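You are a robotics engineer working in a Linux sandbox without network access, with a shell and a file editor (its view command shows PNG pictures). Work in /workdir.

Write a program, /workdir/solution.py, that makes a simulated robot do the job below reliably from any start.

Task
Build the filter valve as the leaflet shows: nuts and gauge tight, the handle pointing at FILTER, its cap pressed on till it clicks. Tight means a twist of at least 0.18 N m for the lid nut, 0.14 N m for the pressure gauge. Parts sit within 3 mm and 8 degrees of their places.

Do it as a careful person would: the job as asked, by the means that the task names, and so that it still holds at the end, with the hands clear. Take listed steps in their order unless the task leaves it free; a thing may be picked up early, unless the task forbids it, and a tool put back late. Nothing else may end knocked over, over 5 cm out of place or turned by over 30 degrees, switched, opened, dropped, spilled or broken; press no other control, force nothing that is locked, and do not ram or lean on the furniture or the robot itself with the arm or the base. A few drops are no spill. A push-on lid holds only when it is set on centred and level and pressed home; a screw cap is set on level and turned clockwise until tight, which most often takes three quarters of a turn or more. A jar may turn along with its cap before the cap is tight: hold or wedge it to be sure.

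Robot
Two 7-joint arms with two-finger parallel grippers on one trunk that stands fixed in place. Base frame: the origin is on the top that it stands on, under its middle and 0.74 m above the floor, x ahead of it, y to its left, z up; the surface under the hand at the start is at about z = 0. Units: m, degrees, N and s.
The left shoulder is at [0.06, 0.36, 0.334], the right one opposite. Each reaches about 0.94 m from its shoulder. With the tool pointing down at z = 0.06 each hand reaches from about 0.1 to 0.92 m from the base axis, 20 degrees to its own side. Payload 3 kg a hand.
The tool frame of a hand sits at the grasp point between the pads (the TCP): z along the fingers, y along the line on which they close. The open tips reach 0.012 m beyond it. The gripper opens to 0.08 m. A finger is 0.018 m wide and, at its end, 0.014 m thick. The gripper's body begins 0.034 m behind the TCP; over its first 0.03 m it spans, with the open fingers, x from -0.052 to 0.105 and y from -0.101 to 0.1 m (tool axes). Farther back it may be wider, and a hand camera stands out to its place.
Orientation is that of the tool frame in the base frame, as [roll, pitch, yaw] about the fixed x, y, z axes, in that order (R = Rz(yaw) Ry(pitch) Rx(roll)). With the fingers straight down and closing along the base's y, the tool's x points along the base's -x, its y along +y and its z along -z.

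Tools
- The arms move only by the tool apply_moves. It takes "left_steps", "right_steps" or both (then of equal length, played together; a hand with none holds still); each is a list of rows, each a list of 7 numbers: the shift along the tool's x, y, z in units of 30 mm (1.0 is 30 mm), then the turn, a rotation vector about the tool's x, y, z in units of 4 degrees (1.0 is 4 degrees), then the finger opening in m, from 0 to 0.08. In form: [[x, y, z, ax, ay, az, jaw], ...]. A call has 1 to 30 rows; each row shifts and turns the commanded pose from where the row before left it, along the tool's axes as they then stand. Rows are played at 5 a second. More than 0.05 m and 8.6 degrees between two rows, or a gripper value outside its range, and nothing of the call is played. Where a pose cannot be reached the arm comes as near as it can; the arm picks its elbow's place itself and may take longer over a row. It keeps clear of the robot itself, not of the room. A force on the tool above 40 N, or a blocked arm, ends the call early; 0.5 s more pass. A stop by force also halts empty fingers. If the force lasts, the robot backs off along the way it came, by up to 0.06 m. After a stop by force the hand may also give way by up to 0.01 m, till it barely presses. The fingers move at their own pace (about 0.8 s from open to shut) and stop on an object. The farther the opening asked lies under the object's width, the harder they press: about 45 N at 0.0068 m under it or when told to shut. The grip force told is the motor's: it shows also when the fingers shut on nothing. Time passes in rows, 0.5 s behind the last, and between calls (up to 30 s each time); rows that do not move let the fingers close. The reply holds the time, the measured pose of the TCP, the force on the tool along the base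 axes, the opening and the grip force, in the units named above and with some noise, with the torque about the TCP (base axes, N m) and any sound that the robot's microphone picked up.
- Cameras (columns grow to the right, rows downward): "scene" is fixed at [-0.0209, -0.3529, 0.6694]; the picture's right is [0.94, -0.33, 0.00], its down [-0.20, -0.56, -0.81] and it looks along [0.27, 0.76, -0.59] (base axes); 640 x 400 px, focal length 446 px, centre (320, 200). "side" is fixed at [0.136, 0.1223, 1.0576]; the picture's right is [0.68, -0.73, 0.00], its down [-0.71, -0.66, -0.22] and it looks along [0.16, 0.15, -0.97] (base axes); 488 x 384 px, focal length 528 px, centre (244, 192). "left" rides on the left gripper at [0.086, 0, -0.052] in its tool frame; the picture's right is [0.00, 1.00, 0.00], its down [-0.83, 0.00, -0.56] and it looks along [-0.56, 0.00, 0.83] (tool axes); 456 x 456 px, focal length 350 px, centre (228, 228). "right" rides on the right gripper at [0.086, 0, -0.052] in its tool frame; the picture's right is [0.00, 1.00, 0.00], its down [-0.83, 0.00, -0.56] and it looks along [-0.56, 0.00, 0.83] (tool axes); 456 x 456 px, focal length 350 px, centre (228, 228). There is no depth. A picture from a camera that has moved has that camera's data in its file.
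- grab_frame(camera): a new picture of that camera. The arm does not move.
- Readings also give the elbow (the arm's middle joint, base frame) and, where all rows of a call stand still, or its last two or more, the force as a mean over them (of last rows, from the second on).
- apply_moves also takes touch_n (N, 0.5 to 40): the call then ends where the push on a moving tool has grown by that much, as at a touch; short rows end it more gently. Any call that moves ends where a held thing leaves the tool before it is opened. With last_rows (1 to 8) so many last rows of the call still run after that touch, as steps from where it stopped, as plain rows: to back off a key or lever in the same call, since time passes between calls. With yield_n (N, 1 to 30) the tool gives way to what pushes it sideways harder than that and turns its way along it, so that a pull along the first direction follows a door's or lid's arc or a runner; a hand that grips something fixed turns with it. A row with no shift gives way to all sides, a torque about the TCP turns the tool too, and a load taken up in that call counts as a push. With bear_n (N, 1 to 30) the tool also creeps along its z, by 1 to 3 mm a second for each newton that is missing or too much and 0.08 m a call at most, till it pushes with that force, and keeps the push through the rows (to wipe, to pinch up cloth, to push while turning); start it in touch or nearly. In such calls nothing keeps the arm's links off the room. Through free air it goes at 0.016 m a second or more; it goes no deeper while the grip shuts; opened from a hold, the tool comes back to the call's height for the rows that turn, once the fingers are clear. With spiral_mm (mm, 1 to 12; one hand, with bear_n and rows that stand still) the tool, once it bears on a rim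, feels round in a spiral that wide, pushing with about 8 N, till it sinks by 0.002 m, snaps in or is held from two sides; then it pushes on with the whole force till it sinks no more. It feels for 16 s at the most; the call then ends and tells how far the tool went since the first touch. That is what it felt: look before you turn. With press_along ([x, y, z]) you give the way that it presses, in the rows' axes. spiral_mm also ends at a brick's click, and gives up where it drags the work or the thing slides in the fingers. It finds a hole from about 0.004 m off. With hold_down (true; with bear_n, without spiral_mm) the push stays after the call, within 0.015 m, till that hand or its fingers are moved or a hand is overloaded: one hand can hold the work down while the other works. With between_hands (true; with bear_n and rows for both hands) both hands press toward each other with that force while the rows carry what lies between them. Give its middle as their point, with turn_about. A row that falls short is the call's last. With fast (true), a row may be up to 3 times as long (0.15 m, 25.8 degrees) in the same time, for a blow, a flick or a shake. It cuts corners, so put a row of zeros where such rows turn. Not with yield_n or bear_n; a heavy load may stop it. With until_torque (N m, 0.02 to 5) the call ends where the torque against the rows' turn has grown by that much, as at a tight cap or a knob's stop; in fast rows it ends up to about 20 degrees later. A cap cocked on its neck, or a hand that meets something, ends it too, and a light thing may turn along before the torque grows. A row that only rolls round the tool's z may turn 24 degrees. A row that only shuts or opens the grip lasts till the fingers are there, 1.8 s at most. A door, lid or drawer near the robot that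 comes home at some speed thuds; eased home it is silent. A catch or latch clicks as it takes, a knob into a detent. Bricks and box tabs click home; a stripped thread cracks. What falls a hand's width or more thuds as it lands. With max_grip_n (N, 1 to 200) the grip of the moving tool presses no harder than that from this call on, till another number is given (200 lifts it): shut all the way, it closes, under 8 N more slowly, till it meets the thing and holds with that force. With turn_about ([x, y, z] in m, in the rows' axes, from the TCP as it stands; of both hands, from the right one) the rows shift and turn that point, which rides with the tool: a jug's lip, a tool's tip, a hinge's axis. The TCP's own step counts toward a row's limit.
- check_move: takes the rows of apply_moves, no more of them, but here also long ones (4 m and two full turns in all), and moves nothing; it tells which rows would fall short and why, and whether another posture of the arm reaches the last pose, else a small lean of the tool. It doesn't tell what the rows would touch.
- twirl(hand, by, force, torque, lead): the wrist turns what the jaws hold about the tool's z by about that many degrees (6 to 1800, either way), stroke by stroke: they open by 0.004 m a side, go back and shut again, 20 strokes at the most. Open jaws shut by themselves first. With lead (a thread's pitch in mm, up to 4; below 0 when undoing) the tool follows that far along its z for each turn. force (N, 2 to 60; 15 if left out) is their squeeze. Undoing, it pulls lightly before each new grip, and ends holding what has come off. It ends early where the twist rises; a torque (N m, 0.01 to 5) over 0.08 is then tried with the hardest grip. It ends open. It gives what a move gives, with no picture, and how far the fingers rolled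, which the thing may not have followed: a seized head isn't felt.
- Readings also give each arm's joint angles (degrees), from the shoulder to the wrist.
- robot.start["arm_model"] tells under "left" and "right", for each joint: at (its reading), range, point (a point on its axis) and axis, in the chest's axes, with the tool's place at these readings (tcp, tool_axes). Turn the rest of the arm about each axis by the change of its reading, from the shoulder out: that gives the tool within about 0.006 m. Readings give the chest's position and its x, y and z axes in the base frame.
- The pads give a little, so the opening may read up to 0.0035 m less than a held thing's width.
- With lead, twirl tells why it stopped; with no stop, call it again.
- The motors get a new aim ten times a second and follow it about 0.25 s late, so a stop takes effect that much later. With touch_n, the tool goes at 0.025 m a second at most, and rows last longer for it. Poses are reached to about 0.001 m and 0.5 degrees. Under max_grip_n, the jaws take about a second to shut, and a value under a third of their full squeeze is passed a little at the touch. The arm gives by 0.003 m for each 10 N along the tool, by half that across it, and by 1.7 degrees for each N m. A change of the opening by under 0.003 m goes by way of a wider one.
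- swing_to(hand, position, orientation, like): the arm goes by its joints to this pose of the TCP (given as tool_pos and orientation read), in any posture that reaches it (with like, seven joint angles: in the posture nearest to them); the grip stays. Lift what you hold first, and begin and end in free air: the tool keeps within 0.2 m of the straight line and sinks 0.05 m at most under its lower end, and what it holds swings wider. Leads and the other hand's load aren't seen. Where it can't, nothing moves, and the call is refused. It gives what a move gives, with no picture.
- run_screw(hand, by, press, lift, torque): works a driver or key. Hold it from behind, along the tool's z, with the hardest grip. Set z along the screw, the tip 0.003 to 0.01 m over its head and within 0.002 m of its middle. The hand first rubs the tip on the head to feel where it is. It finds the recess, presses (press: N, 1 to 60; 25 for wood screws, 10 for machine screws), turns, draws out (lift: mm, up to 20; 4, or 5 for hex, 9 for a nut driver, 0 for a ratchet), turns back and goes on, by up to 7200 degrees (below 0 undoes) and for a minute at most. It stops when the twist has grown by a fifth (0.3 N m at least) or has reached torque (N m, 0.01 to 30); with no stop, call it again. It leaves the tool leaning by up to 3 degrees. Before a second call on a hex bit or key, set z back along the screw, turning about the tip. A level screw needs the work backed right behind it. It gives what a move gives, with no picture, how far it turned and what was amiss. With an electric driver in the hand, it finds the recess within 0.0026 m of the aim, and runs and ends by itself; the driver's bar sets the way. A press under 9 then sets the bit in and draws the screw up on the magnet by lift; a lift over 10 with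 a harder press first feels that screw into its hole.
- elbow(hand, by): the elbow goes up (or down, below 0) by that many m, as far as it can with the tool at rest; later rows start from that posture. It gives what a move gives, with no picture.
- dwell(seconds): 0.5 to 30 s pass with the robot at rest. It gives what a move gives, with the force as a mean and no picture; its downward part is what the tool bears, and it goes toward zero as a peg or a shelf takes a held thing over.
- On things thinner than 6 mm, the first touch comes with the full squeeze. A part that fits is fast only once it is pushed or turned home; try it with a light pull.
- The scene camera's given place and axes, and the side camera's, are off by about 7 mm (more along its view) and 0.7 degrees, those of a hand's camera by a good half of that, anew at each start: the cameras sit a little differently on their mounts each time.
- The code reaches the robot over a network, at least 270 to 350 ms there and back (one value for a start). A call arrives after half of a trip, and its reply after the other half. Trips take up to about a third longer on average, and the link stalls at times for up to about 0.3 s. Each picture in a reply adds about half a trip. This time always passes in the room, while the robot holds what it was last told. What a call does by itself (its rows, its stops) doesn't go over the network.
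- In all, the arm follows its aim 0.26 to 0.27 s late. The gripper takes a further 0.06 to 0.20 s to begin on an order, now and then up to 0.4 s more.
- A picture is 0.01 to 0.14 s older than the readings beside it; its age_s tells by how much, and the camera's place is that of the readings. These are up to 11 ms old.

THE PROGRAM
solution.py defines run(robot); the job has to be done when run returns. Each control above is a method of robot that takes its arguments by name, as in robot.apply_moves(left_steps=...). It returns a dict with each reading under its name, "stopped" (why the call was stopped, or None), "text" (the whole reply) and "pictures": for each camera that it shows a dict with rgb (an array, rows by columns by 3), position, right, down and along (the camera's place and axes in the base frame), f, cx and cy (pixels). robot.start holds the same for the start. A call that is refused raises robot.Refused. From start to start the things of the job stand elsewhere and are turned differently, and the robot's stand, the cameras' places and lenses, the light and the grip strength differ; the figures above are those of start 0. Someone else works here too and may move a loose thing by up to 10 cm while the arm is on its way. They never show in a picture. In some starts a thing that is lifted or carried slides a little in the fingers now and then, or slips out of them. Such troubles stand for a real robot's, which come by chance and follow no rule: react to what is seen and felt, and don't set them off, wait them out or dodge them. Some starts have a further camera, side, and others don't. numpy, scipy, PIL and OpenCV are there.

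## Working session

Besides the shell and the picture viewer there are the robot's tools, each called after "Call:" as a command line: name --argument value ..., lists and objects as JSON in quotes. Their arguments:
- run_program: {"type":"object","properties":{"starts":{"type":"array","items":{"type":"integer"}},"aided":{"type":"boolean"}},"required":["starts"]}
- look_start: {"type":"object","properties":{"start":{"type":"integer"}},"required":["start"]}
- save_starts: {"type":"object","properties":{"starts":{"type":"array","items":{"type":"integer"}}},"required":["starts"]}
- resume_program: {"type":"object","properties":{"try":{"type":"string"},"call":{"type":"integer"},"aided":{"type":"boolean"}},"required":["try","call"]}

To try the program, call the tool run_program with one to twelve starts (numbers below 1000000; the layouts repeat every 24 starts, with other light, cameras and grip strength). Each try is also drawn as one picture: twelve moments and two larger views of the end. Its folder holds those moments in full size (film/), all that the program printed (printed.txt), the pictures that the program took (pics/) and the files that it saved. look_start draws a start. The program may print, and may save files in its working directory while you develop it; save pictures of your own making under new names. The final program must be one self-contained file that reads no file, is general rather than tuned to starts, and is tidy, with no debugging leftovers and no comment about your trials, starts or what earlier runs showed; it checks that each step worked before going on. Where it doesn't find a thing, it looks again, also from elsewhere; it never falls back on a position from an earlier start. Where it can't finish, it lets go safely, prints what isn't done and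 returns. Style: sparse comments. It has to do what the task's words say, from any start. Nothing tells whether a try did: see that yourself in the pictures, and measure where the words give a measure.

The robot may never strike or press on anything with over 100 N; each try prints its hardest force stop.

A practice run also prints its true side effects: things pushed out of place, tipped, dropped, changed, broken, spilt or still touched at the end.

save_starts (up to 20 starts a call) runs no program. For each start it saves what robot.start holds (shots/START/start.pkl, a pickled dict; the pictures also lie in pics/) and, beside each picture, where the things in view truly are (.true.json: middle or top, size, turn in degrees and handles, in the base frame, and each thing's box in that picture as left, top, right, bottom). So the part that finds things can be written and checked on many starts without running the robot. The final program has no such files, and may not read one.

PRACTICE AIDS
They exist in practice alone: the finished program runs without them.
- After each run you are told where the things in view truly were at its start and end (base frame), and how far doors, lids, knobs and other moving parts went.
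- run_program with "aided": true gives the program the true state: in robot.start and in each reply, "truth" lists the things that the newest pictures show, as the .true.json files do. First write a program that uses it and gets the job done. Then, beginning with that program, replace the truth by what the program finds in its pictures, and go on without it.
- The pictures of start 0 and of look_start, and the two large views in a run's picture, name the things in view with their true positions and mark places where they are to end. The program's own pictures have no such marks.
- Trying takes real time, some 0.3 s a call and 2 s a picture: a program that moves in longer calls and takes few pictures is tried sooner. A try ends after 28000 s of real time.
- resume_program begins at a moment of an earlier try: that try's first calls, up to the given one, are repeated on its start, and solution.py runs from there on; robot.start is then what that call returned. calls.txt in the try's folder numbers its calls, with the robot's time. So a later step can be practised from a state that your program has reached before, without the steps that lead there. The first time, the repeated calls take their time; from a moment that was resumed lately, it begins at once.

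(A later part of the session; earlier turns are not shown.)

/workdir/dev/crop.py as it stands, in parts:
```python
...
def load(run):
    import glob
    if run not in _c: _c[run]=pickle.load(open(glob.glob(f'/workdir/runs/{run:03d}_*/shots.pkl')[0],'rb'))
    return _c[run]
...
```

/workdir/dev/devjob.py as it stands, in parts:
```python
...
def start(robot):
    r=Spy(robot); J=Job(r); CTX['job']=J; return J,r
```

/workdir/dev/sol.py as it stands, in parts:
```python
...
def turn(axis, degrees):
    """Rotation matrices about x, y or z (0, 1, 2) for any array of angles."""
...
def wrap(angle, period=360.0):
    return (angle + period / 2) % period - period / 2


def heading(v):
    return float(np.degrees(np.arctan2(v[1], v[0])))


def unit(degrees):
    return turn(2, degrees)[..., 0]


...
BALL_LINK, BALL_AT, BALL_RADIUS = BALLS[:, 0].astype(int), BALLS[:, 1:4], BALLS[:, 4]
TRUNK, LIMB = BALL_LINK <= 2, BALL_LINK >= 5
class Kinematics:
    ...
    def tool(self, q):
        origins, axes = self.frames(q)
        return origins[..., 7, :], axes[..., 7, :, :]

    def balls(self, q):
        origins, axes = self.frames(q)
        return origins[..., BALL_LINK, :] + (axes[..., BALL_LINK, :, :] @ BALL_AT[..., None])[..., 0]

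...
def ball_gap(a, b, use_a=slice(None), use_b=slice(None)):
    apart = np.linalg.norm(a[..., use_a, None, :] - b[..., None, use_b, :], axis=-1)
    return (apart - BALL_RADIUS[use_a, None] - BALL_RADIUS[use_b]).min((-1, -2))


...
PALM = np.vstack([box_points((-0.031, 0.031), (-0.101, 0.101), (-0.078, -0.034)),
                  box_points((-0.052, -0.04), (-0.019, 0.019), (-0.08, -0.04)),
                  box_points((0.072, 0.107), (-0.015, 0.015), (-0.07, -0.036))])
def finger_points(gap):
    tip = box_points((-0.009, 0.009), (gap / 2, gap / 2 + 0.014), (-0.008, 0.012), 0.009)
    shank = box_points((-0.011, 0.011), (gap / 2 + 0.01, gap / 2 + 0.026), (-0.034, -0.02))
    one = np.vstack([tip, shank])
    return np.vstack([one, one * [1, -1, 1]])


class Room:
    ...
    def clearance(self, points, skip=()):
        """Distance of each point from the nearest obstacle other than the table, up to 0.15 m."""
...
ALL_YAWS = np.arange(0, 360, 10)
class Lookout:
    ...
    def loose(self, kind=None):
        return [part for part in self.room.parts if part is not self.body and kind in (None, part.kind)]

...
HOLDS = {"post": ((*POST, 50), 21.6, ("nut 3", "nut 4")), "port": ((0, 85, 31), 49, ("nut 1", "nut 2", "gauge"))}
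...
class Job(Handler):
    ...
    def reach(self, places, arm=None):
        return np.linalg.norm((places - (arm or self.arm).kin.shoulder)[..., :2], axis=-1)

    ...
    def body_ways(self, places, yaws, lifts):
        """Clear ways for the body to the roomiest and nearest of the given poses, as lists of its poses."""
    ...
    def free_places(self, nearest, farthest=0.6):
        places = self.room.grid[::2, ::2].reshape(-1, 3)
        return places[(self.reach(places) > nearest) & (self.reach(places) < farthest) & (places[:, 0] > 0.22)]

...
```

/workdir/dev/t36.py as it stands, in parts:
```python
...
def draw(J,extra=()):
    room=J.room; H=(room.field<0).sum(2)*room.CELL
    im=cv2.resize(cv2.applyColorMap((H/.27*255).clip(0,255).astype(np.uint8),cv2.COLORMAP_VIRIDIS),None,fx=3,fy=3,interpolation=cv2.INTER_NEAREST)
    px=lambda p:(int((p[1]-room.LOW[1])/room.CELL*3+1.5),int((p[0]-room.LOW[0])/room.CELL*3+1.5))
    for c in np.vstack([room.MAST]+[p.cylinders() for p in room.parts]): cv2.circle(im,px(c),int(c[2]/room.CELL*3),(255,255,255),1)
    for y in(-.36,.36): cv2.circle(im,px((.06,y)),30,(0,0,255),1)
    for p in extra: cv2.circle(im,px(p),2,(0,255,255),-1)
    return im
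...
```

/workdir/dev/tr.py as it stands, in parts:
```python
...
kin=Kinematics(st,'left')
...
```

View /workdir/runs/026_start45/film.png

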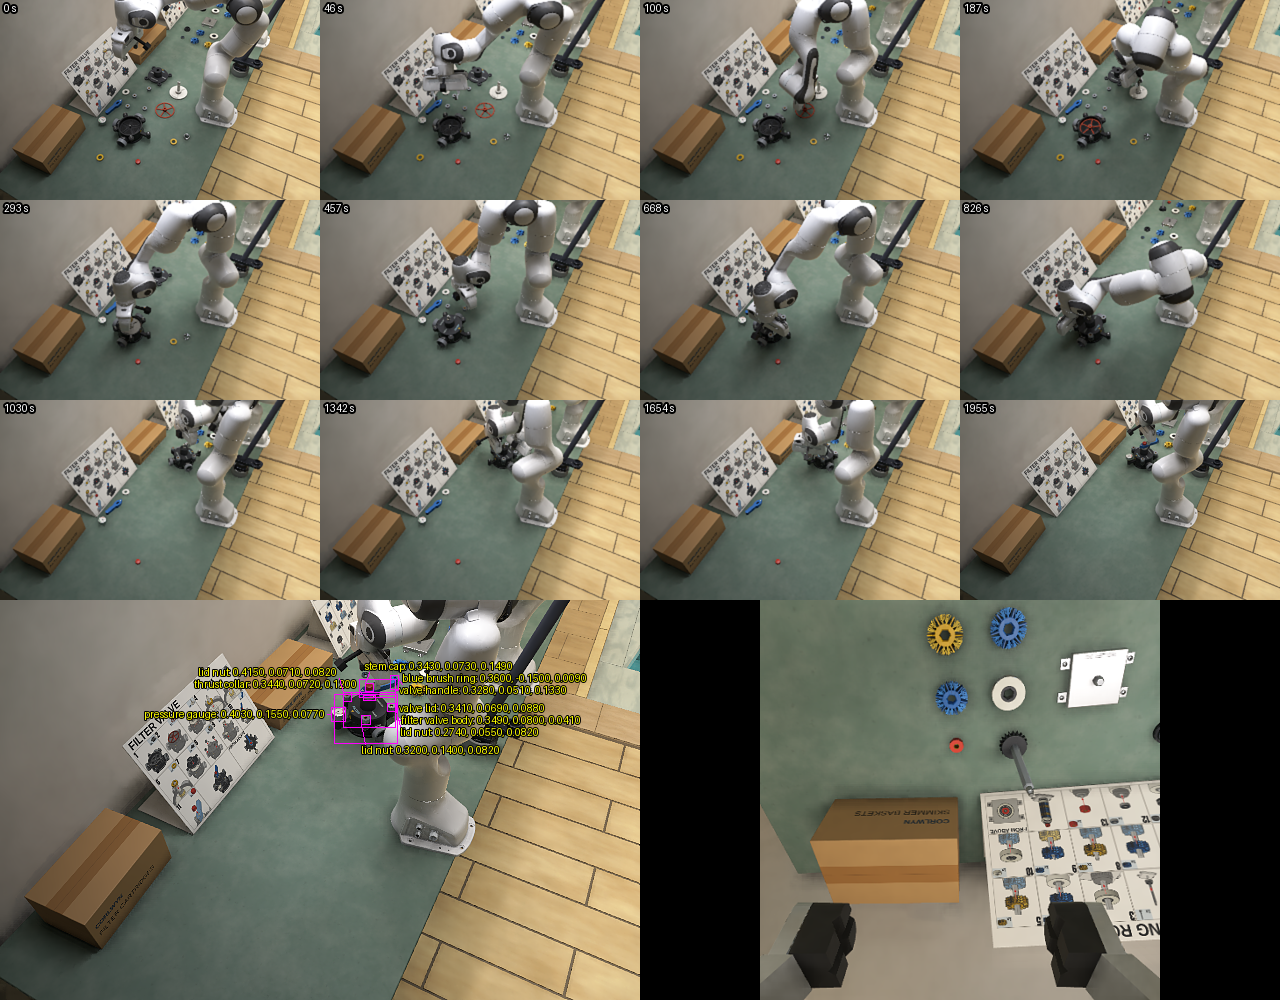

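```bash
cd /workdir/dev; ls -t | head -30; for f in t31.py t33.py t34.py t35.py t36.py; do echo "--- $f"; cat $f; done
```

```text
t36.py
t35.py
t34.py
post.pkl
t33.py
t32.py
t31.py
__pycache__
sol.py
t30.py
t25.py
o1.txt
o2.txt
t24.py
t23.py
kfake.py
t22.py
t21.py
t20.py
tv.py
tr2.py
to.py
tr.py
th.py
t19.py
devjob.py
t18.py
fake.py
t17.py
t16.py
--- t31.py
from fake import *
r=Fake(0); print(r.kin['left'].limits.T, r.kin['left'].shoulder)
rows=[]
for n in range(24):
    P=true_parts(layout(n)); b=[p for p in P if p.kind=='body'][0]
    s=[]
    for p in P:
        v=p.p[:2]-[.06,.36]
        if np.linalg.norm(v)<.175: s.append('%s r%d az%d'%(p.kind,1000*np.linalg.norm(v),heading(v)))
    print(n,'body',b.p[:2].round(2),'%d'%b.yaw,'y %.2f..%.2f xmax %.2f'%(min(p.p[1] for p in P),max(p.p[1] for p in P),max(p.p[0] for p in P)),'; '.join(s))
--- t33.py
from tr import *
import ast, sol
ok=[];bad=[];blk=[]
for f in sorted(glob.glob('/workdir/runs/0*/spy.txt')):
    last=None
    for l in open(f):
        if l.startswith('REFUSED swing'):
            try: k=ast.literal_eval(l[l.index('{'):])
            except Exception: continue
            if k.get('like') and k['hand']=='left' and last is not None and abs(np.array(k['like'])-last)[:6].max()<14: bad.append(k['like'])
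        else:
            m=re.search(r"left_joint angles': (\[.*?\])",l)
            if m:
                last=np.array(eval(m.group(1))); ok.append(last)
                if "near the robot's body" in l and 'blocked' in l and '(left' in l: blk.append(last)
ok=np.unique(np.round(ok,1),axis=0); bad=np.array(bad); blk=np.array(blk)
pickle.dump((ok,bad,blk),open('post.pkl','wb'))
print(kin.sign, st['arm_model']['left']['axis'], st['arm_model']['right']['axis'])
A0=BALL_AT.copy()
for links in ((),(5,),(1,2),(1,2,5),(1,2,3,4,5)):
    BALL_AT[:]=A0; BALL_AT[np.isin(BALL_LINK,links),1]*=-1
    g=[ball_gap(kin.balls(x),kin.balls(x),LIMB,TRUNK)*1000 for x in (ok,bad,blk)]
    print(links,'ok',np.percentile(g[0],[0,1,3,10]),'bad',np.percentile(g[1],[10,50,75,90,100]),'blk',g[2])
--- t34.py
from tr import *
ok,bad,blk=pickle.load(open('post.pkl','rb'))
BALL_AT[BALL_LINK==5,1]*=-1
b=kin.balls(ok); g=ball_gap(b,b,LIMB,TRUNK); seen=[]
for k in np.argsort(g)[:400]:
    if all(abs(ok[k]-s)[1:6].max()>9 for s in seen) and len(seen)<22: seen.append(ok[k]); print('ok',ok[k],kin.tool(ok[k])[0]*1000,info(ok[k]))
seen=[]
for q in list(blk)+list(bad):
    if all(abs(q-s)[1:6].max()>9 for s in seen): seen.append(q); print('bad',q,kin.tool(q)[0]*1000,info(q))
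# overlay on scene pictures
import glob
ims=[]
for n,cam in ((0,'scene'),(2,'scene'),(0,'side'),(5,'scene')):
    s=pickle.load(open(f'/workdir/shots/{n}/start.pkl','rb'))
    if cam not in s['pictures']: continue
    p=s['pictures'][cam]; im=np.ascontiguousarray(p['rgb'][:,:,::-1]); A=np.array([p['right'],p['down'],p['along']]).T
    for h in('left','right'):
        k=Kinematics(s,h); B=k.balls(np.array(s[h+'_joint angles'])); c=(B-p['position'])@A
        for x,r,l in zip(c,BALL_RADIUS,BALL_LINK):
            if x[2]>.1 and l in(1,2,5): cv2.circle(im,(int(x[0]/x[2]*p['f']+p['cx']),int(x[1]/x[2]*p['f']+p['cy'])),int(r/x[2]*p['f']),{1:(255,0,0),2:(0,160,0),5:(0,0,255)}[l],1)
    ims.append(cv2.resize(im,(640,400)))
while len(ims)<4: ims.append(ims[0]*0)
cv2.imwrite('/workdir/pics/a.png',np.vstack([np.hstack(ims[:2]),np.hstack(ims[2:])]))
--- t35.py
from tr import *
O=pickle.load(open('/workdir/runs/024_start2/oracle.pkl','rb'))
G={'fin':finger_points(.047),'palm':box_points((-0.031, 0.031), (-0.101, 0.101), (-0.078, -0.034)),'back':box_points((-0.052, -0.04), (-0.019, 0.019), (-0.08, -0.04)),'cam':box_points((0.072, 0.107), (-0.015, 0.015), (-0.07, -0.036))}
for az,lean,yaw,r,R,z,T in O:
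    s=[]
    for k,g in G.items():
        p=r*unit(az)+[0,0,z]+g@R.T; rr=np.hypot(*p[:,:2].T); i=rr.argmin(); s.append('%s %3.0f@%3.0f'%(k,rr[i]*1000,p[i,2]*1000))
    print(az,lean,yaw,'%.0f'%(r*1000),*s)
--- t36.py
from tv import *
def draw(J,extra=()):
    room=J.room; H=(room.field<0).sum(2)*room.CELL
    im=cv2.resize(cv2.applyColorMap((H/.27*255).clip(0,255).astype(np.uint8),cv2.COLORMAP_VIRIDIS),None,fx=3,fy=3,interpolation=cv2.INTER_NEAREST)
    px=lambda p:(int((p[1]-room.LOW[1])/room.CELL*3+1.5),int((p[0]-room.LOW[0])/room.CELL*3+1.5))
    for c in np.vstack([room.MAST]+[p.cylinders() for p in room.parts]): cv2.circle(im,px(c),int(c[2]/room.CELL*3),(255,255,255),1)
    for y in(-.36,.36): cv2.circle(im,px((.06,y)),30,(0,0,255),1)
    for p in extra: cv2.circle(im,px(p),2,(0,255,255),-1)
    return im
if __name__=='__main__':
    ims=[draw(pickle.load(open(f'/workdir/runs/{r}/ck_{k}.pkl','rb'))[0]) for r,k in (('026_start52',12),('026_start45',12),('026_start28',1),('026_start21',1))]
    cv2.imwrite('/workdir/pics/a.png',np.vstack([np.hstack(ims[:2]),np.hstack(ims[2:])]))
```

```bash
cd /workdir/dev; export OMP_NUM_THREADS=1; python t31.py; python t35.py; cat tr.py; python t33.py; python - <<'E'
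import pickle
s=pickle.load(open('/workdir/shots/0/start.pkl','rb'))
for h in('left','right'): print(h,s['arm_model'][h]['axis'][0],s['arm_model'][h]['range'])
E
```

```text
[[-164.  -99. -164.    6. -164.  -33. -209.]
 [ 164.   99.  164.  174.  164.  179.  119.]] [0.06   0.36   0.3341]
0 body [0.45 0.54] -86 y 0.01..0.73 xmax 0.53 gasket r137 az-1; collar r160 az-74
1 body [0.32 0.57] -89 y 0.15..0.78 xmax 0.47 gasket r151 az11; rotor r165 az-56; seat r115 az87
2 body [0.37 0.28] -87 y -0.21..0.49 xmax 0.52 cap r121 az-25
3 body [0.33 0.62] -90 y 0.17..0.77 xmax 0.47 gasket r162 az16; collar r126 az84
4 body [0.33 0.62] -90 y 0.17..0.76 xmax 0.47 seat r147 az82
5 body [0.38 0.6 ] -89 y 0.14..0.70 xmax 0.53 spring r127 az0; collar r163 az-29
6 body [0.44 0.3 ] -90 y -0.21..0.50 xmax 0.50 cap r144 az-52
7 body [0.35 0.6 ] -74 y 0.08..0.78 xmax 0.51 gasket r146 az14
8 body [0.38 0.59] -88 y 0.18..0.78 xmax 0.52 collar r115 az87
9 body [0.38 0.27] -90 y -0.19..0.42 xmax 0.52 seat r126 az-42; cap r136 az-4
10 body [0.38 0.57] -90 y 0.19..0.76 xmax 0.52 spring r118 az101
11 body [0.38 0.27] -90 y -0.17..0.43 xmax 0.52 seat r163 az9; cap r120 az-59
12 body [0.33 0.22] -90 y -0.27..0.44 xmax 0.47 seat r129 az-49
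13 body [0.38 0.57] -90 y 0.14..0.78 xmax 0.53 collar r158 az2
14 body [0.38 0.62] -90 y 0.18..0.82 xmax 0.52 
15 body [0.29 0.62] -91 y 0.17..0.78 xmax 0.47 spring r112 az104
16 body [0.35 0.28] -92 y -0.20..0.45 xmax 0.51 
17 body [0.37 0.59] -94 y 0.10..0.75 xmax 0.53 seat r119 az49; collar r123 az-15
18 body [0.38 0.57] -90 y 0.13..0.76 xmax 0.52 gasket r146 az-25
19 body [0.33 0.52] -90 y 0.14..0.72 xmax 0.47 nut r174 az-14; cap r118 az51
20 body [0.36 0.29] -7 y -0.27..0.38 xmax 0.51 cap r162 az-33
21 body [0.36 0.68] -89 y 0.26..0.87 xmax 0.53 
22 body [0.32 0.64] -86 y 0.17..0.80 xmax 0.46 spring r124 az90; collar r133 az-31
23 body [0.23 0.16] 170 y -0.34..0.16 xmax 0.41 
0 -50 180 126 fin 113@ 15 palm 132@ 61 back 182@ 11 cam  85@121
0 -50 160 128 fin 105@ 15 palm 126@ 61 back 178@ 11 cam  84@121
0 -50 140 128 fin  94@ 15 palm 104@ 61 back 166@ 11 cam  88@121
0 -42 180 141 fin 128@ 13 palm 140@ 62 back 197@ 19 cam  85@114
0 -42 160 141 fin 118@ 13 palm 132@ 62 back 191@ 19 cam  84@114
0 -42 140 137 fin 103@ 13 palm 105@ 62 back 175@ 19 cam  88@114
0 -30 180 163 fin 151@ 10 palm 153@ 61 back 218@ 31 cam  89@101
0 -30 140 148 fin 115@ 10 palm 104@ 61 back 185@ 31 cam  89@101
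0 0 0 156 fin 148@ 47 palm 125@ 91 back 104@ 93 cam 228@ 83
0 0 20 157 fin 137@ 47 palm 117@ 91 back 102@ 93 cam 223@ 83
0 0 140 167 fin 130@ 47 palm  97@ 91 back 190@ 93 cam  95@ 83
0 10 0 146 fin 137@  4 palm 122@ 53 back 102@ 63 cam 223@ 38
0 10 20 148 fin 129@  4 palm 115@ 53 back 100@ 63 cam 219@ 38
0 20 0 137 fin 127@  7 palm 119@ 58 back 102@ 71 cam 217@ 25
0 20 20 139 fin 118@  7 palm 113@ 58 back  99@ 71 cam 213@ 25
0 20 35 141 fin 111@  7 palm  98@ 58 back 101@ 71 cam 206@ 25
0 26 0 129 fin 118@  9 palm 117@ 60 back 100@ 75 cam 210@ 17
0 26 20 133 fin 112@  9 palm 112@ 60 back  99@ 75 cam 208@ 17
90 -50 180 114 fin 102@ 15 palm 121@ 61 back 171@ 11 cam  73@121
90 -50 160 116 fin  94@ 15 palm 115@ 61 back 167@ 11 cam  72@121
90 -50 140 116 fin  83@ 15 palm  95@ 61 back 156@ 11 cam  77@121
90 -42 180 129 fin 117@ 13 palm 129@ 62 back 186@ 19 cam  74@114
90 -42 160 129 fin 107@ 13 palm 121@ 62 back 180@ 19 cam  72@114
90 -42 140 126 fin  92@ 13 palm  96@ 62 back 165@ 19 cam  77@114
90 -30 180 150 fin 138@ 10 palm 140@ 61 back 205@ 31 cam  76@101
90 -30 140 139 fin 106@ 10 palm  96@ 61 back 176@ 31 cam  81@101
90 0 0 143 fin 136@ 21 palm 112@ 91 back  91@ 93 cam 215@ 83
90 0 20 144 fin 125@ 47 palm 105@ 91 back  89@ 93 cam 210@ 83
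90 0 140 186 fin 149@ 47 palm 113@ 91 back 208@ 93 cam 110@ 83
90 10 0 133 fin 124@  4 palm 109@ 53 back  89@ 63 cam 210@ 38
90 10 20 137 fin 118@  4 palm 104@ 53 back  89@ 63 cam 208@ 38
90 20 0 124 fin 114@  7 palm 106@ 58 back  89@ 71 cam 204@ 25
90 20 20 128 fin 107@  7 palm 102@ 58 back  88@ 71 cam 202@ 25
90 20 35 150 fin 121@  7 palm 105@ 58 back 110@ 71 cam 215@ 25
90 26 0 118 fin 107@  9 palm 105@ 60 back  89@ 75 cam 199@ 17
90 26 20 124 fin 103@  9 palm 103@ 60 back  90@ 75 cam 199@ 17
import sys,glob,pickle,numpy as np,re
from sol import *
np.set_printoptions(precision=0,suppress=True,linewidth=200)
st=pickle.load(open('/workdir/shots/0/start.pkl','rb'))
kin=Kinematics(st,'left')
def info(q):
    b=kin.balls(q); d=np.linalg.norm(b[:,None]-b[None],axis=-1)-BALL_RADIUS[:,None]-BALL_RADIUS
    d[~LIMB]=9; d[:,~TRUNK]=9; i,j=np.unravel_index(d.argmin(),d.shape)
    m=Room.MAST; dm=np.hypot(b[:,None,0]-m[:,0],b[:,None,1]-m[:,1])-m[:,2]-BALL_RADIUS[:,None]; dm[b[:,None,2]-BALL_RADIUS[:,None]>m[:,4]]=9
    return 'own %3.0f (%d:%d,%d) mast %3.0f slack %3.0f(j%d)'%(d.min()*1000,i,BALL_LINK[i],j,dm.min()*1000,kin.slack(q).min(),kin.slack(q).argmin()+1)
if __name__=='__main__':
  for d in sorted(glob.glob('/workdir/runs/'+sys.argv[1])):
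    lo,hi=int(sys.argv[2]),int(sys.argv[3]); n=0
    for l in open(d+'/spy.txt'):
        if l.startswith('REFUSED'):
            if lo<=n<=hi:
                k=eval(l[l.index('{'):]); q=np.array(k['like']); print('   refused',q,np.array(k['position'])*1000,info(q))
        elif l[0].isdigit():
            n=int(l.split()[0]); m=re.search(r"joint angles': (\[.*?\])",l)
            if lo<=n<=hi and m:
                q=np.array(eval(m.group(1))); print(n,l.split()[1][:6],q,kin.tool(q)[0]*1000,info(q))
            elif lo<=n<=hi and 'fall short' in l: print(n,l[l.index('fall short'):][:260])
[-1.  1. -1.  1. -1.  1. -1.] [[0.0, 0.0, -1.0], [-0.2795, 0.9601, 0.0], [0.3978, 0.1158, -0.9101], [-0.2947, 0.9556, -0.0072], [-0.8733, -0.2662, 0.4081], [-0.2916, 0.9565, -0.0001], [0.0, 0.0001, 1.0]] [[0.0, 0.0, 1.0], [-0.5802, 0.8145, 0.0], [0.252, 0.1795, 0.9509], [-0.6345, 0.7726, 0.0223], [0.6769, 0.5693, -0.4666], [-0.6437, 0.7653, 0.0], [0.0, -0.0001, -1.0]]
() ok [28. 31. 42. 73.] bad [38. 66. 74. 81. 93.] blk [78. 68. 70.]
(5,) ok [10. 24. 38. 73.] bad [11. 22. 44. 49. 52.] blk [35. 27. 22.]
(1, 2) ok [28. 31. 42. 73.] bad [38. 66. 74. 82. 89.] blk [78. 68. 70.]
(1, 2, 5) ok [10. 24. 38. 73.] bad [11. 22. 44. 49. 52.] blk [35. 27. 22.]
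(1, 2, 3, 4, 5) ok [10. 24. 38. 73.] bad [11. 22. 44. 49. 52.] blk [35. 27. 22.]
left [0.0, 0.0, -1.0] [[-164.0, 164.0], [-99.0, 99.0], [-164.0, 164.0], [6.0, 174.0], [-164.0, 164.0], [-33.0, 179.0], [-209.0, 119.0]]
right [0.0, 0.0, 1.0] [[-164.0, 164.0], [-99.0, 99.0], [-164.0, 164.0], [6.0, 174.0], [-164.0, 164.0], [-33.0, 179.0], [-209.0, 119.0]]
```

```bash
cd /workdir/dev; export OMP_NUM_THREADS=1; cat > t37.py <<'E'
from tr import *
ok,bad,blk=pickle.load(open('post.pkl','rb'))
BALL_AT[:,1]*=-1
H=np.vstack([PALM,finger_points(.04)])
def comp(q):
    b=kin.balls(q)
    wrist=(BALL_LINK==5)|(BALL_LINK==6)|((BALL_LINK==7)&(BALL_AT[:,2]<-.11))
    g1=ball_gap(b,b,BALL_LINK==5,TRUNK); g2=ball_gap(b,b,wrist&(BALL_LINK>5),TRUNK)
    g3=ball_gap(b,b,(BALL_LINK==7)&~wrist,(BALL_LINK==1)|(BALL_LINK==2))
    p,R=kin.tool(q); P=p[:,None]+H@R.transpose(0,2,1)
    r=np.hypot(P[...,0]-.072,P[...,1]-.36)-np.interp(P[...,2],[.093,.112,.2,.27,.4,.5],[.092,.075,.075,.075,.075,-.2])
    return np.c_[g1,g2,g3,r.min(1)]*1000
for name,x in(('ok',ok),('bad',bad),('blk',blk)):
    c=comp(x); print(name,len(x))
    if name=='ok': print(np.percentile(c,[0,.3,1,3,10],axis=0))
    else:
        seen=[]
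        for q,g in zip(x,c):
            if all(abs(q-s)[1:6].max()>6 for s in seen): seen.append(q); print(q,g,kin.tool(q)[0]*1000)
E
python t37.py
```

```text
ok 3567
[[ 10.  42.  46.   7.]
 [ 20.  54.  48.  10.]
 [ 24.  58.  53.  14.]
 [ 38.  68.  63.  28.]
 [ 85. 101. 121.  91.]]
bad 203
[  79.  -78.  -76.  170.  -74.   81. -171.] [-10.  57. 114. 113.] [320. 264. 173.]
[ 83. -53. -86. 164. -75.  56.  33.] [ 12.  87. 133. 124.] [366. 275. 123.]
[ 81. -41. -83. 165. -67.  45. 101.] [ 15.  82. 132. 132.] [366. 276. 123.]
[ 132.   41.  -68.  157. -150.  -20.   81.] [94. 70. 46.  4.] [222. 231.  68.]
[ 140.   37.  -73.  163. -149.  -11.   69.] [ 62.  33.  25. -12.] [217. 238.  68.]
[ -48.  -41.  112.  157. -150.  -20.   81.] [94. 70. 46.  4.] [222. 231.  68.]
[ -40.  -38.  106.  163. -146.  -12.   65.] [ 55.  33.  25. -12.] [217. 238.  68.]
[ 107.   26.  -25.  158.  143.  -21. -195.] [106.  90.  46.   4.] [222. 231.  68.]
[  13.    9.  -31.  166. -157.  -17.  -11.] [76. 49. 42.  1.] [196. 365.  74.]
[-10.   9.  27. 166. 158. -17.   9.] [86. 53. 42.  1.] [196. 354.  74.]
[-22.   9.  36. 165. 156. -17.  18.] [88. 55. 49. 11.] [207. 358.  75.]
[-48.  18.  49. 162. 157. -22.  38.] [96. 58. 50. 11.] [201. 364.  73.]
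[  51.   13.  -55.  166. -156.  -18.  -43.] [61. 31. 41.  3.] [197. 357.  74.]
[  33.   10.  -43.  165. -155.  -18.  -27.] [69. 48. 49. 13.] [208. 351.  77.]
[  66.   23.  -56.  161. -156.  -26.  -49.] [87. 53. 54. 12.] [199. 346.  78.]
[  45.   17.  -47.  161. -158.  -22.  -39.] [90. 56. 52. 13.] [204. 360.  74.]
[ 116.  -59.  -85.  167.  -78.   61. -127.] [ -6.  70. 163. 163.] [242. 124. 123.]
[113. -54. -77. 166. -73.  60. -75.] [  9.  78. 114. 128.] [264. 125. 148.]
[  70.    9.  -71.  165. -116.  -10.  -86.] [ 16.  71. 141. 112.] [312. 291.  79.]
[  65.   12.  -63.  165. -106.  -13.  -52.] [ 11.  87. 113.  77.] [303. 272.  69.]
[  79.   14.  -76.  163. -119.  -16.  -47.] [ 24.  66. 110. 100.] [299. 277.  83.]
[  81.   13.  -72.  166. -106.  -14.  -42.] [  6.  77. 100.  70.] [292. 242.  74.]
[  78.   12.  -79.  165. -109.  -13.  -30.] [ 7. 68. 90. 68.] [313. 285.  81.]
[ 27. -51. -78. 166. -68.  54.  59.] [ 12.  78. 126. 120.] [317. 539. 145.]
[-159.   70.  105.  166.  -70.   74.  102.] [ 14.  81. 100. 125.] [289. 561. 179.]
[-152.   61.  103.  164.  -73.   64.  109.] [ 17.  88. 116. 137.] [324. 553. 165.]
blk 3
[  63.   10.  -63.  162. -123.  -11.  -78.] [ 35.  78. 141. 109.] [309. 293.  77.]
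[  74.   13.  -73.  163. -121.  -15.  -59.] [ 27.  68. 127. 102.] [300. 288.  80.]
```

```bash
cd /workdir/dev; export OMP_NUM_THREADS=1; cat > t38.py <<'E'
from t36 import *
import sol
J=pickle.load(open('/workdir/runs/026_start52/ck_12.pkl','rb'))[0]
body=J.body; print(body.p,body.yaw,[(p.kind,p.p[:2].round(2)) for p in J.loose()])
helper=J.helper; at=HOLDS['post'][0]
def suits(places, yaws, slack):
    toward = helper.kin.shoulder - places
    askew = wrap(yaws + heading(at) - np.degrees(np.arctan2(toward[..., 1], toward[..., 0])))
    return ((abs(askew) < 16 + 400 * slack) & (J.reach(places) > 0.395 - slack)& (abs(J.reach(places, helper) - 0.58) < 0.13 + slack))
places = J.free_places(0.36)
places, yaws = np.repeat(places, 24, 0), np.tile(np.arange(0, 360, 15), len(places))
s=suits(places,yaws,0.); places,yaws=places[s],yaws[s]; print(len(places))
foot=body.shape.footprint
outline = places[:, None] + foot @ turn(2, yaws).transpose(0, 2, 1)
room = J.room.clearance(outline + [0, 0, 0.004], [body]).min(1)
above = J.room.clearance(places[:, None] + 0.18 * unit(ALL_YAWS[::3]) + [0, 0, 0.122], J.room.parts).min(1)
print((room>.012).sum(),(above>.004).sum(),((room>.012)&(above>.004)).sum())
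print(len(J.body_ways(places,yaws,(0.008, 0.024, 0.04))))
im=draw(J,places[(room>.012)&(above>.004)]); im2=draw(J,places)
cv2.imwrite('/workdir/pics/a.png',np.hstack([im,im2]))
E
python t38.py
```

```text
[0.33 0.62 0.  ] -89.81340725356876 [('cap', array([0.16, 0.57])), ('gauge', array([0.4 , 0.76])), ('collar', array([0.25, 0.24])), ('handle', array([0.45, 0.46]))]
449
129 17 17
0
```

View /workdir/pics/a.png

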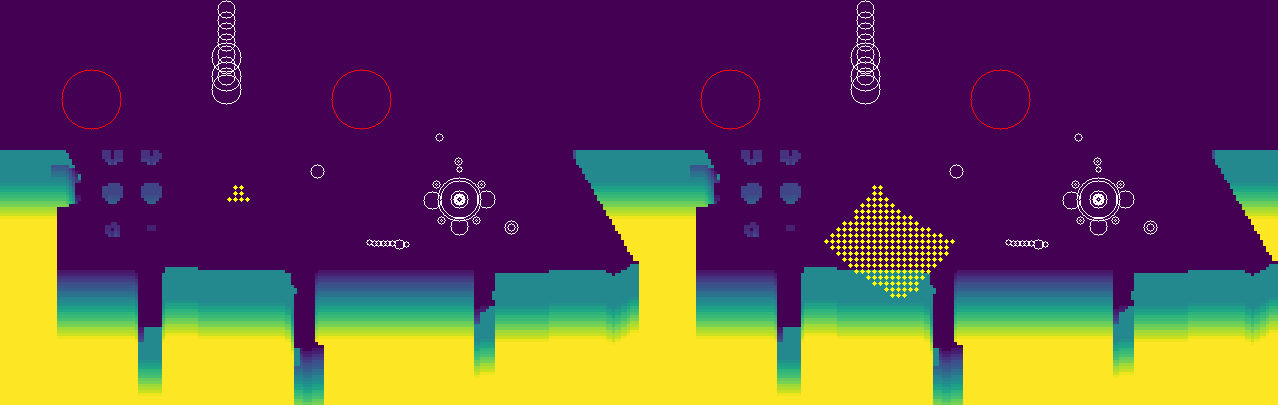

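```bash
cd /workdir; ls runs/026_start45/pics | wc -l; ls runs/026_start45/pics | head -8; sed -n '/^262 /,/^306 /p' runs/026_start45/spy.txt | sed -E "s/\{'clock': ([0-9.]+).*/ clk \1/" | cut -c1-140; head -c 600 runs/026_start45/calls.txt
```

```text
200
000_left.json
000_left.png
000_right.json
000_right.png
000_scene.json
000_scene.png
000_side.json
000_side.png
262 apply_moves 0.9s {'left_steps': 2, 'max_grip_n': 200} {'stopped': None, 'clock': 465.4, 'left_tool_pos': [0.3688, 0.5187, 0.0149], 'left
263 grab_frame 0.9s {'camera': 'left'} {'stopped': None}
264 apply_moves 2.5s {'left_steps': 10} {'stopped': None, 'clock': 468.7, 'left_tool_pos': [0.3694, 0.5183, 0.0748], 'left_orientation': [17
265 swing_to 1.5s {'hand': 'left'} {'stopped': None, 'clock': 470.8, 'left_tool_pos': [0.3481, 0.5827, 0.1228], 'left_orientation': [-179.5,
266 swing_to 1.0s {'hand': 'left'} {'stopped': None, 'clock': 471.9, 'left_tool_pos': [0.3172, 0.6197, 0.1193], 'left_orientation': [179.8, 
267 check_move 0.3s {'left_steps': 4} {'stopped': None, 'every row is in reach': ''}
268 apply_moves 0.7s {'left_steps': 1} {'stopped': None, 'clock': 473.3, 'left_tool_pos': [0.3174, 0.6193, 0.1194], 'left_orientation': [179
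269 grab_frame 0.9s {'camera': 'left'} {'stopped': None}
270 apply_moves 1.2s {'left_steps': 4, 'touch_n': 8} {'stopped': None, 'clock': 475.8, 'left_tool_pos': [0.317, 0.6193, 0.1092], 'left_orien
271 apply_moves 1.0s {'left_steps': 5, 'touch_n': 8} {'stopped': None, 'clock': 477.7, 'left_tool_pos': [0.3173, 0.619, 0.1014], 'left_orien
272 apply_moves 2.4s {'left_steps': 8, 'touch_n': 8} {'stopped': None, 'clock': 480.1, 'left_tool_pos': [0.316, 0.6189, 0.0939], 'left_orien
273 apply_moves 2.9s {'left_steps': 4, 'touch_n': 8} {'stopped': "stopped in row 4 (left hand): the force on the tool changed by as much as 
274 apply_moves 2.7s {'left_steps': 4, 'max_grip_n': 25} {'stopped': None, 'clock': 483.9, 'left_tool_pos': [0.3168, 0.6181, 0.0939], 'left_
275 apply_moves 4.1s {'left_steps': 6, 'until_torque': 0.09, 'max_grip_n': 25} {'stopped': None, 'clock': 485.9, 'left_tool_pos': [0.3165, 0
276 apply_moves 3.2s {'left_steps': 7, 'max_grip_n': 25} {'stopped': None, 'clock': 489.2, 'left_tool_pos': [0.3169, 0.6193, 0.0928], 'left_
277 apply_moves 5.3s {'left_steps': 6, 'until_torque': 0.09, 'max_grip_n': 25} {'stopped': None, 'clock': 491.3, 'left_tool_pos': [0.3171, 0
278 apply_moves 3.0s {'left_steps': 7, 'max_grip_n': 25} {'stopped': None, 'clock': 494.4, 'left_tool_pos': [0.3164, 0.6188, 0.093], 'left_o
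279 apply_moves 4.3s {'left_steps': 6, 'until_torque': 0.09, 'max_grip_n': 25} {'stopped': None, 'clock': 496.4, 'left_tool_pos': [0.3169, 0
280 apply_moves 4.0s {'left_steps': 7, 'max_grip_n': 25} {'stopped': None, 'clock': 499.8, 'left_tool_pos': [0.3168, 0.6182, 0.0923], 'left_
281 apply_moves 5.0s {'left_steps': 6, 'until_torque': 0.09, 'max_grip_n': 25} {'stopped': None, 'clock': 501.8, 'left_tool_pos': [0.3167, 0
282 apply_moves 3.1s {'left_steps': 7, 'max_grip_n': 25} {'stopped': None, 'clock': 505.3, 'left_tool_pos': [0.317, 0.6181, 0.0922], 'left_o
283 apply_moves 3.7s {'left_steps': 6, 'until_torque': 0.09, 'max_grip_n': 25} {'stopped': None, 'clock': 507.3, 'left_tool_pos': [0.3169, 0
284 apply_moves 2.8s {'left_steps': 7, 'max_grip_n': 25} {'stopped': None, 'clock': 510.6, 'left_tool_pos': [0.3171, 0.6184, 0.0919], 'left_
285 apply_moves 4.1s {'left_steps': 6, 'until_torque': 0.09, 'max_grip_n': 25} {'stopped': None, 'clock': 512.6, 'left_tool_pos': [0.3164, 0
286 apply_moves 2.6s {'left_steps': 7, 'max_grip_n': 25} {'stopped': None, 'clock': 515.9, 'left_tool_pos': [0.3167, 0.6185, 0.0919], 'left_
287 apply_moves 4.0s {'left_steps': 6, 'until_torque': 0.09, 'max_grip_n': 25} {'stopped': None, 'clock': 517.9, 'left_tool_pos': [0.3165, 0
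288 apply_moves 3.9s {'left_steps': 7, 'max_grip_n': 25} {'stopped': None, 'clock': 521.2, 'left_tool_pos': [0.3168, 0.6189, 0.0909], 'left_
289 apply_moves 5.0s {'left_steps': 6, 'until_torque': 0.09, 'max_grip_n': 25} {'stopped': None, 'clock': 523.2, 'left_tool_pos': [0.3176, 0
290 apply_moves 4.0s {'left_steps': 7, 'max_grip_n': 25} {'stopped': None, 'clock': 526.7, 'left_tool_pos': [0.3168, 0.6186, 0.0914], 'left_
291 apply_moves 6.5s {'left_steps': 6, 'until_torque': 0.09, 'max_grip_n': 25} {'stopped': None, 'clock': 528.7, 'left_tool_pos': [0.3168, 0
292 apply_moves 6.3s {'left_steps': 7, 'max_grip_n': 25} {'stopped': None, 'clock': 532.1, 'left_tool_pos': [0.3173, 0.618, 0.0911], 'left_o
293 apply_moves 9.0s {'left_steps': 6, 'until_torque': 0.09, 'max_grip_n': 25} {'stopped': None, 'clock': 534.2, 'left_tool_pos': [0.3169, 0
294 apply_moves 6.4s {'left_steps': 7, 'max_grip_n': 25} {'stopped': None, 'clock': 537.4, 'left_tool_pos': [0.3165, 0.6178, 0.0913], 'left_
295 apply_moves 7.3s {'left_steps': 6, 'until_torque': 0.09, 'max_grip_n': 25} {'stopped': None, 'clock': 539.5, 'left_tool_pos': [0.3166, 0
296 apply_moves 6.0s {'left_steps': 7, 'max_grip_n': 25} {'stopped': None, 'clock': 542.8, 'left_tool_pos': [0.3169, 0.6182, 0.09], 'left_or
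297 apply_moves 7.3s {'left_steps': 6, 'until_torque': 0.09, 'max_grip_n': 25} {'stopped': None, 'clock': 544.8, 'left_tool_pos': [0.3168, 0
298 apply_moves 2.4s {'left_steps': 2, 'max_grip_n': 200} {'stopped': None, 'clock': 546.2, 'left_tool_pos': [0.3169, 0.6182, 0.0908], 'left
299 apply_moves 1.1s {'left_steps': 8} {'stopped': None, 'clock': 548.7, 'left_tool_pos': [0.3168, 0.6186, 0.1343], 'left_orientation': [-17
300 apply_moves 0.8s {'left_steps': 2, 'max_grip_n': 200} {'stopped': None, 'clock': 550.5, 'left_tool_pos': [0.3168, 0.6186, 0.1342], 'left
301 grab_frame 0.8s {'camera': 'left'} {'stopped': None}
302 swing_to 0.9s {'hand': 'left'} {'stopped': None, 'clock': 553.1, 'left_tool_pos': [0.3173, 0.6187, 0.1941], 'left_orientation': [-179.9,
303 swing_to 1.8s {'hand': 'left'} {'stopped': None, 'clock': 556.7, 'left_tool_pos': [0.4606, 0.5453, 0.1349], 'left_orientation': [179.8, 
304 swing_to 0.7s {'hand': 'left'} {'stopped': None, 'clock': 558.0, 'left_tool_pos': [0.4598, 0.5458, 0.0754], 'left_orientation': [179.9, 
305 check_move 0.2s {'left_steps': 1} {'stopped': None, 'every row is in reach': ''}
306 apply_moves 0.6s {'left_steps': 2, 'max_grip_n': 200} {'stopped': None, 'clock': 559.6, 'left_tool_pos': [0.4597, 0.5459, 0.0754], 'left
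1 1.2 s apply_moves
2 2.6 s apply_moves
3 5.0 s swing_to
4 7.3 s swing_to
5 9.5 s swing_to
6 10.5 s apply_moves
7 10.8 s grab_frame
8 13.6 s swing_to
9 15.4 s apply_moves
10 15.7 s grab_frame
11 17.8 s swing_to
12 18.9 s apply_moves
13 19.2 s grab_frame
14 21.4 s swing_to
15 22.4 s apply_moves
16 22.7 s grab_frame
17 24.8 s swing_to
18 25.8 s apply_moves
19 26.1 s grab_frame
20 28.3 s swing_to
21 29.3 s apply_moves
22 29.7 s grab_frame
23 32.2 s swing_to
24 34.5 s swing_to
25 35.5 s apply_moves
26 35.8 s grab_frame
27 41.4 s swing_to
28 43.8 s swing_to
29 45.0 s swing_to
30 46.1 s apply_moves
```

```bash
cd /workdir; grep -h " seen [a-z]* at" runs/02[2-6]*/log.txt | awk '{k=$3" "$7; a[k]=a[k]" "$5"/"$9} END{for(k in a) print k":"a[k]}' | sort; grep -h " slid " runs/02[5-6]*/log.txt | sed -E 's/^#[0-9\/]+ slid //' | awk '{print}' | sort | cut -c1-100 | awk '{printf "%s\n",$0}' | python3 -c "
import sys,re,collections
d=collections.defaultdict(list)
for l in sys.stdin:
    w=l.replace('[','').replace(']','').split(); d[w[0]].append('(%.1f,%.1f|%.0f|%.2f/%.2f)'%tuple(float(w[i]) for i in(1,3,5,7,8)))
for k in d: print(k,*d[k])
"; cat dev/th.py
```

```text
cap 142.0: 142.2/0.818
collar 116.0: 116.0/0.584
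gasket 44.0: 43.8/0.688 44.3/0.672 44.3/0.654 44.4/0.588 44.4/0.572 44.3/0.625 44.1/0.536 44.4/0.626
gauge 61.5: 61.7/0.794
gauge 62.5: 62.5/0.619
handle 124.0: 124.2/0.617
lid 60.0: 60.2/0.619 59.9/0.577 60.0/0.558 59.9/0.572
nut 74.0: 74.1/0.514 74.0/0.583 73.8/0.535 74.0/0.659
nut 75.0: 76.1/0.502 75.1/0.739 74.0/0.641 75.2/0.581 75.0/0.668 74.7/0.582 75.2/0.643 75.4/0.547 74.8/0.733 75.3/0.565 74.0/0.32
rotor 49.0: 48.9/0.575 49.5/0.665 50.5/0.483 49.1/0.564 49.0/0.465 48.5/0.49 50.7/0.423 49.1/0.506
seat 100.0: 99.5/0.62 103.1/0.403 101.2/0.712 99.1/0.505 99.4/0.378
seat 73.0: 73.1/0.641 72.6/0.605 73.3/0.721 71.6/0.686 73.6/0.659 72.3/0.748 72.4/0.631 72.8/0.718
spring 81.0: 76.7/0.703 78.5/0.354 76.7/0.574 85.3/0.358 77.1/0.588 80.9/0.485
cap (-1.1,1.0|0|0.88/0.71)
collar (-0.4,0.4|0|0.61/0.68) (0.1,-0.1|0|0.59/0.68)
gasket (-0.0,0.1|0|0.66/0.72) (-0.2,0.3|-0|0.64/0.72) (0.0,0.1|0|0.62/0.69) (0.0,-0.1|-0|0.63/0.74) (0.2,-0.1|0|0.69/0.75) (0.2,-0.2|0|0.61/0.74) (1.0,-0.6|0|0.27/0.22)
gauge (-0.3,0.2|-0|0.56/0.51) (0.4,-0.3|-1|0.76/0.56) (0.9,-0.5|-1|0.60/0.56)
handle (-2.0,0.9|-1|0.63/0.55)
lid (-0.0,3.7|-0|0.73/0.66) (-0.1,0.2|-0|0.68/0.66) (0.0,0.0|0|0.65/0.71) (0.3,1.4|0|0.69/0.73)
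nut (-0.0,0.1|0|0.70/0.58) (-0.3,0.1|-0|0.62/0.60) (-0.5,0.3|0|0.63/0.48) (-0.6,0.3|-0|0.68/0.59) (-0.7,0.4|-0|0.64/0.60) (0.2,-0.1|0|0.64/0.48) (0.4,-0.2|0|0.59/0.59) (0.5,-0.2|0|0.62/0.69) (0.6,-0.3|0|0.56/0.65) (0.8,-0.3|1|0.64/0.57) (0.9,3.0|0|0.63/0.55) (1.8,-1.9|-1|0.36/0.26) (3.5,-2.1|4|0.41/0.26)
rotor (-0.0,0.1|-0|0.52/0.61) (-0.5,5.3|-1|0.52/0.56) (0.1,-0.1|0|0.48/0.60) (0.1,-0.3|0|0.42/0.58) (0.1,3.7|0|0.48/0.56) (1.9,-0.0|2|0.44/0.63) (2.2,4.2|-2|0.46/0.63)
seat (-0.4,0.2|1|0.22/0.21) (-0.4,0.3|-0|0.78/0.83) (-0.6,0.4|-0|0.74/0.89) (-0.6,0.5|-0|0.78/0.83) (-0.6,0.5|-0|0.77/0.88) (-0.6,0.5|-0|0.74/0.87) (-0.9,0.6|-0|0.78/0.86) (-1.2,1.0|-0|0.71/0.76) (-1.3,1.0|-0|0.69/0.81) (2.1,-3.2|-3|0.81/0.53)
spring (-0.1,0.4|1|0.72/0.71) (-0.2,-0.7|-1|0.74/0.56) (-0.8,-0.8|-0|0.68/0.59) (-1.4,0.4|0|0.50/0.51) (0.6,0.1|2|0.75/0.69)
import sys,glob,pickle,numpy as np
from sol import *
KIND={'filter valve body':'body','spider gasket':'gasket','valve rotor':'rotor','spring seat':'seat','valve spring':'spring','valve lid':'lid','thrust collar':'collar','valve handle':'handle','lid nut':'nut','stem cap':'cap','pressure gauge':'gauge'}
np.set_printoptions(precision=1,suppress=True,linewidth=200)
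for d in sorted(glob.glob('/workdir/runs/'+sys.argv[1])):
    S=pickle.load(open(d+'/shots.pkl','rb')); print(d)
    for i,s in enumerate(S):
        if not s['held'] or not s['truth']: continue
        sh=Shot(s,s['mount'],s['gap']); p,R=sh.tool
        T=[t for t in s['truth'] if KIND.get(t['name'])==s['held']]
        if not T: print(i,s['held'],'unseen'); continue
        t=min(T,key=lambda t:np.linalg.norm(t['centre']-p))
        print(i,s['tag'],s['held'],R.T@(t['centre']-p)*1000,'yaw',round(wrap(t['yaw']-heading(R[:,0])),1),'tilt',t['tilt'],'foot',round(1000*(p[2]-t['foot_top_z'][0]),1))
```

```bash
cd /workdir; grep -h -o "'heard': [^,]*," runs/026*/spy.txt | sort | uniq -c; grep -h ">>" runs/02[3-6]*/log.txt | sed -E 's/^#[0-9\/]+ +//; s/[0-9.-]+/N/g' | sort | uniq -c | sort -rn | head -20; grep -h -o "'stopped': [\"'][^\"]*[\"'], " runs/02[3-6]*/spy.txt | sed -E 's/[0-9.]+/N/g' | cut -c1-230 | sort | uniq -c | sort -rn | head -12
```

```text
      1 'heard': 'snap',
    429 >> stops so far N
      9 >> the left tool went since the first touch [N, N, N]
      7 >> the left forearm leant on something, up to N N 
      5 >> stops so far N, the hardest at N N
      1 >> the right forearm leant on something, up to N N 
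      1 >> heard snap
     58 'stopped': "stopped in row N (left hand): the force on the tool changed by as much as was asked; the commanded pose now lies on the row's line, as far along as the tool got", 
      6 'stopped': 'stopped in row N (left hand): the torque grew by the amount asked; the commanded pose is now the measured one', 
      3 'stopped': "stopped (left hand): the arm was blocked (arm near the robot's body); the commanded pose is now the measured one", 
      2 'stopped': 'stopped (left hand): the held thing left the tool; the commanded pose is now the measured one', 
      1 'stopped': 'stopped in row N (right hand): the arm was blocked (forearm on the other arm); the commanded pose is now the measured one', 'clock': N, 'left_tool_pos': [N, N, N], 'left_orientation': [N, -N, -N], 'left_ft_force': [N, 
      1 'stopped': 'stopped in row N (left hand): the held thing left the tool; the commanded pose is now the measured one', 
      1 'stopped': 'stopped in row N (left hand): the arm was blocked (forearm on the other arm); the commanded pose is now the measured one', 'clock': N, 'left_tool_pos': [N, N, N], 'left_orientation': [N, -N, -N], 'left_ft_force': [-N, 
      1 'stopped': 'stopped in row N (left hand): the arm was blocked (arm near the other arm); the commanded pose is now the measured one', 
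      1 'stopped': 'stopped in row N (left hand): it sank and bears again, or is held from two sides; the commanded pose is now the measured one', 
      1 'stopped': 'stopped (right hand): the arm was blocked; the commanded pose is now the measured one', 'clock': N, 'left_tool_pos': [N, N, N], 'left_orientation': [N, -N, -N], 'left_ft_force': [-N, -N, -N], 'left_moment': [N, N, N], 
      1 'stopped': 'stopped (right hand): the arm was blocked (forearm on the other arm); the commanded pose is now the measured one', 'clock': N, 'left_tool_pos': [N, N, N], 'left_orientation': [N, -N, -N], 'left_ft_force': [N, -N, -N], 
      1 'stopped': 'stopped (left hand): the force on the tool passed its limit at N N (the readings are from after the stop); the commanded pose is now the measured one', 'clock': N, 'left_tool_pos': [N, N, N], 'left_orientation': [N, N,
```

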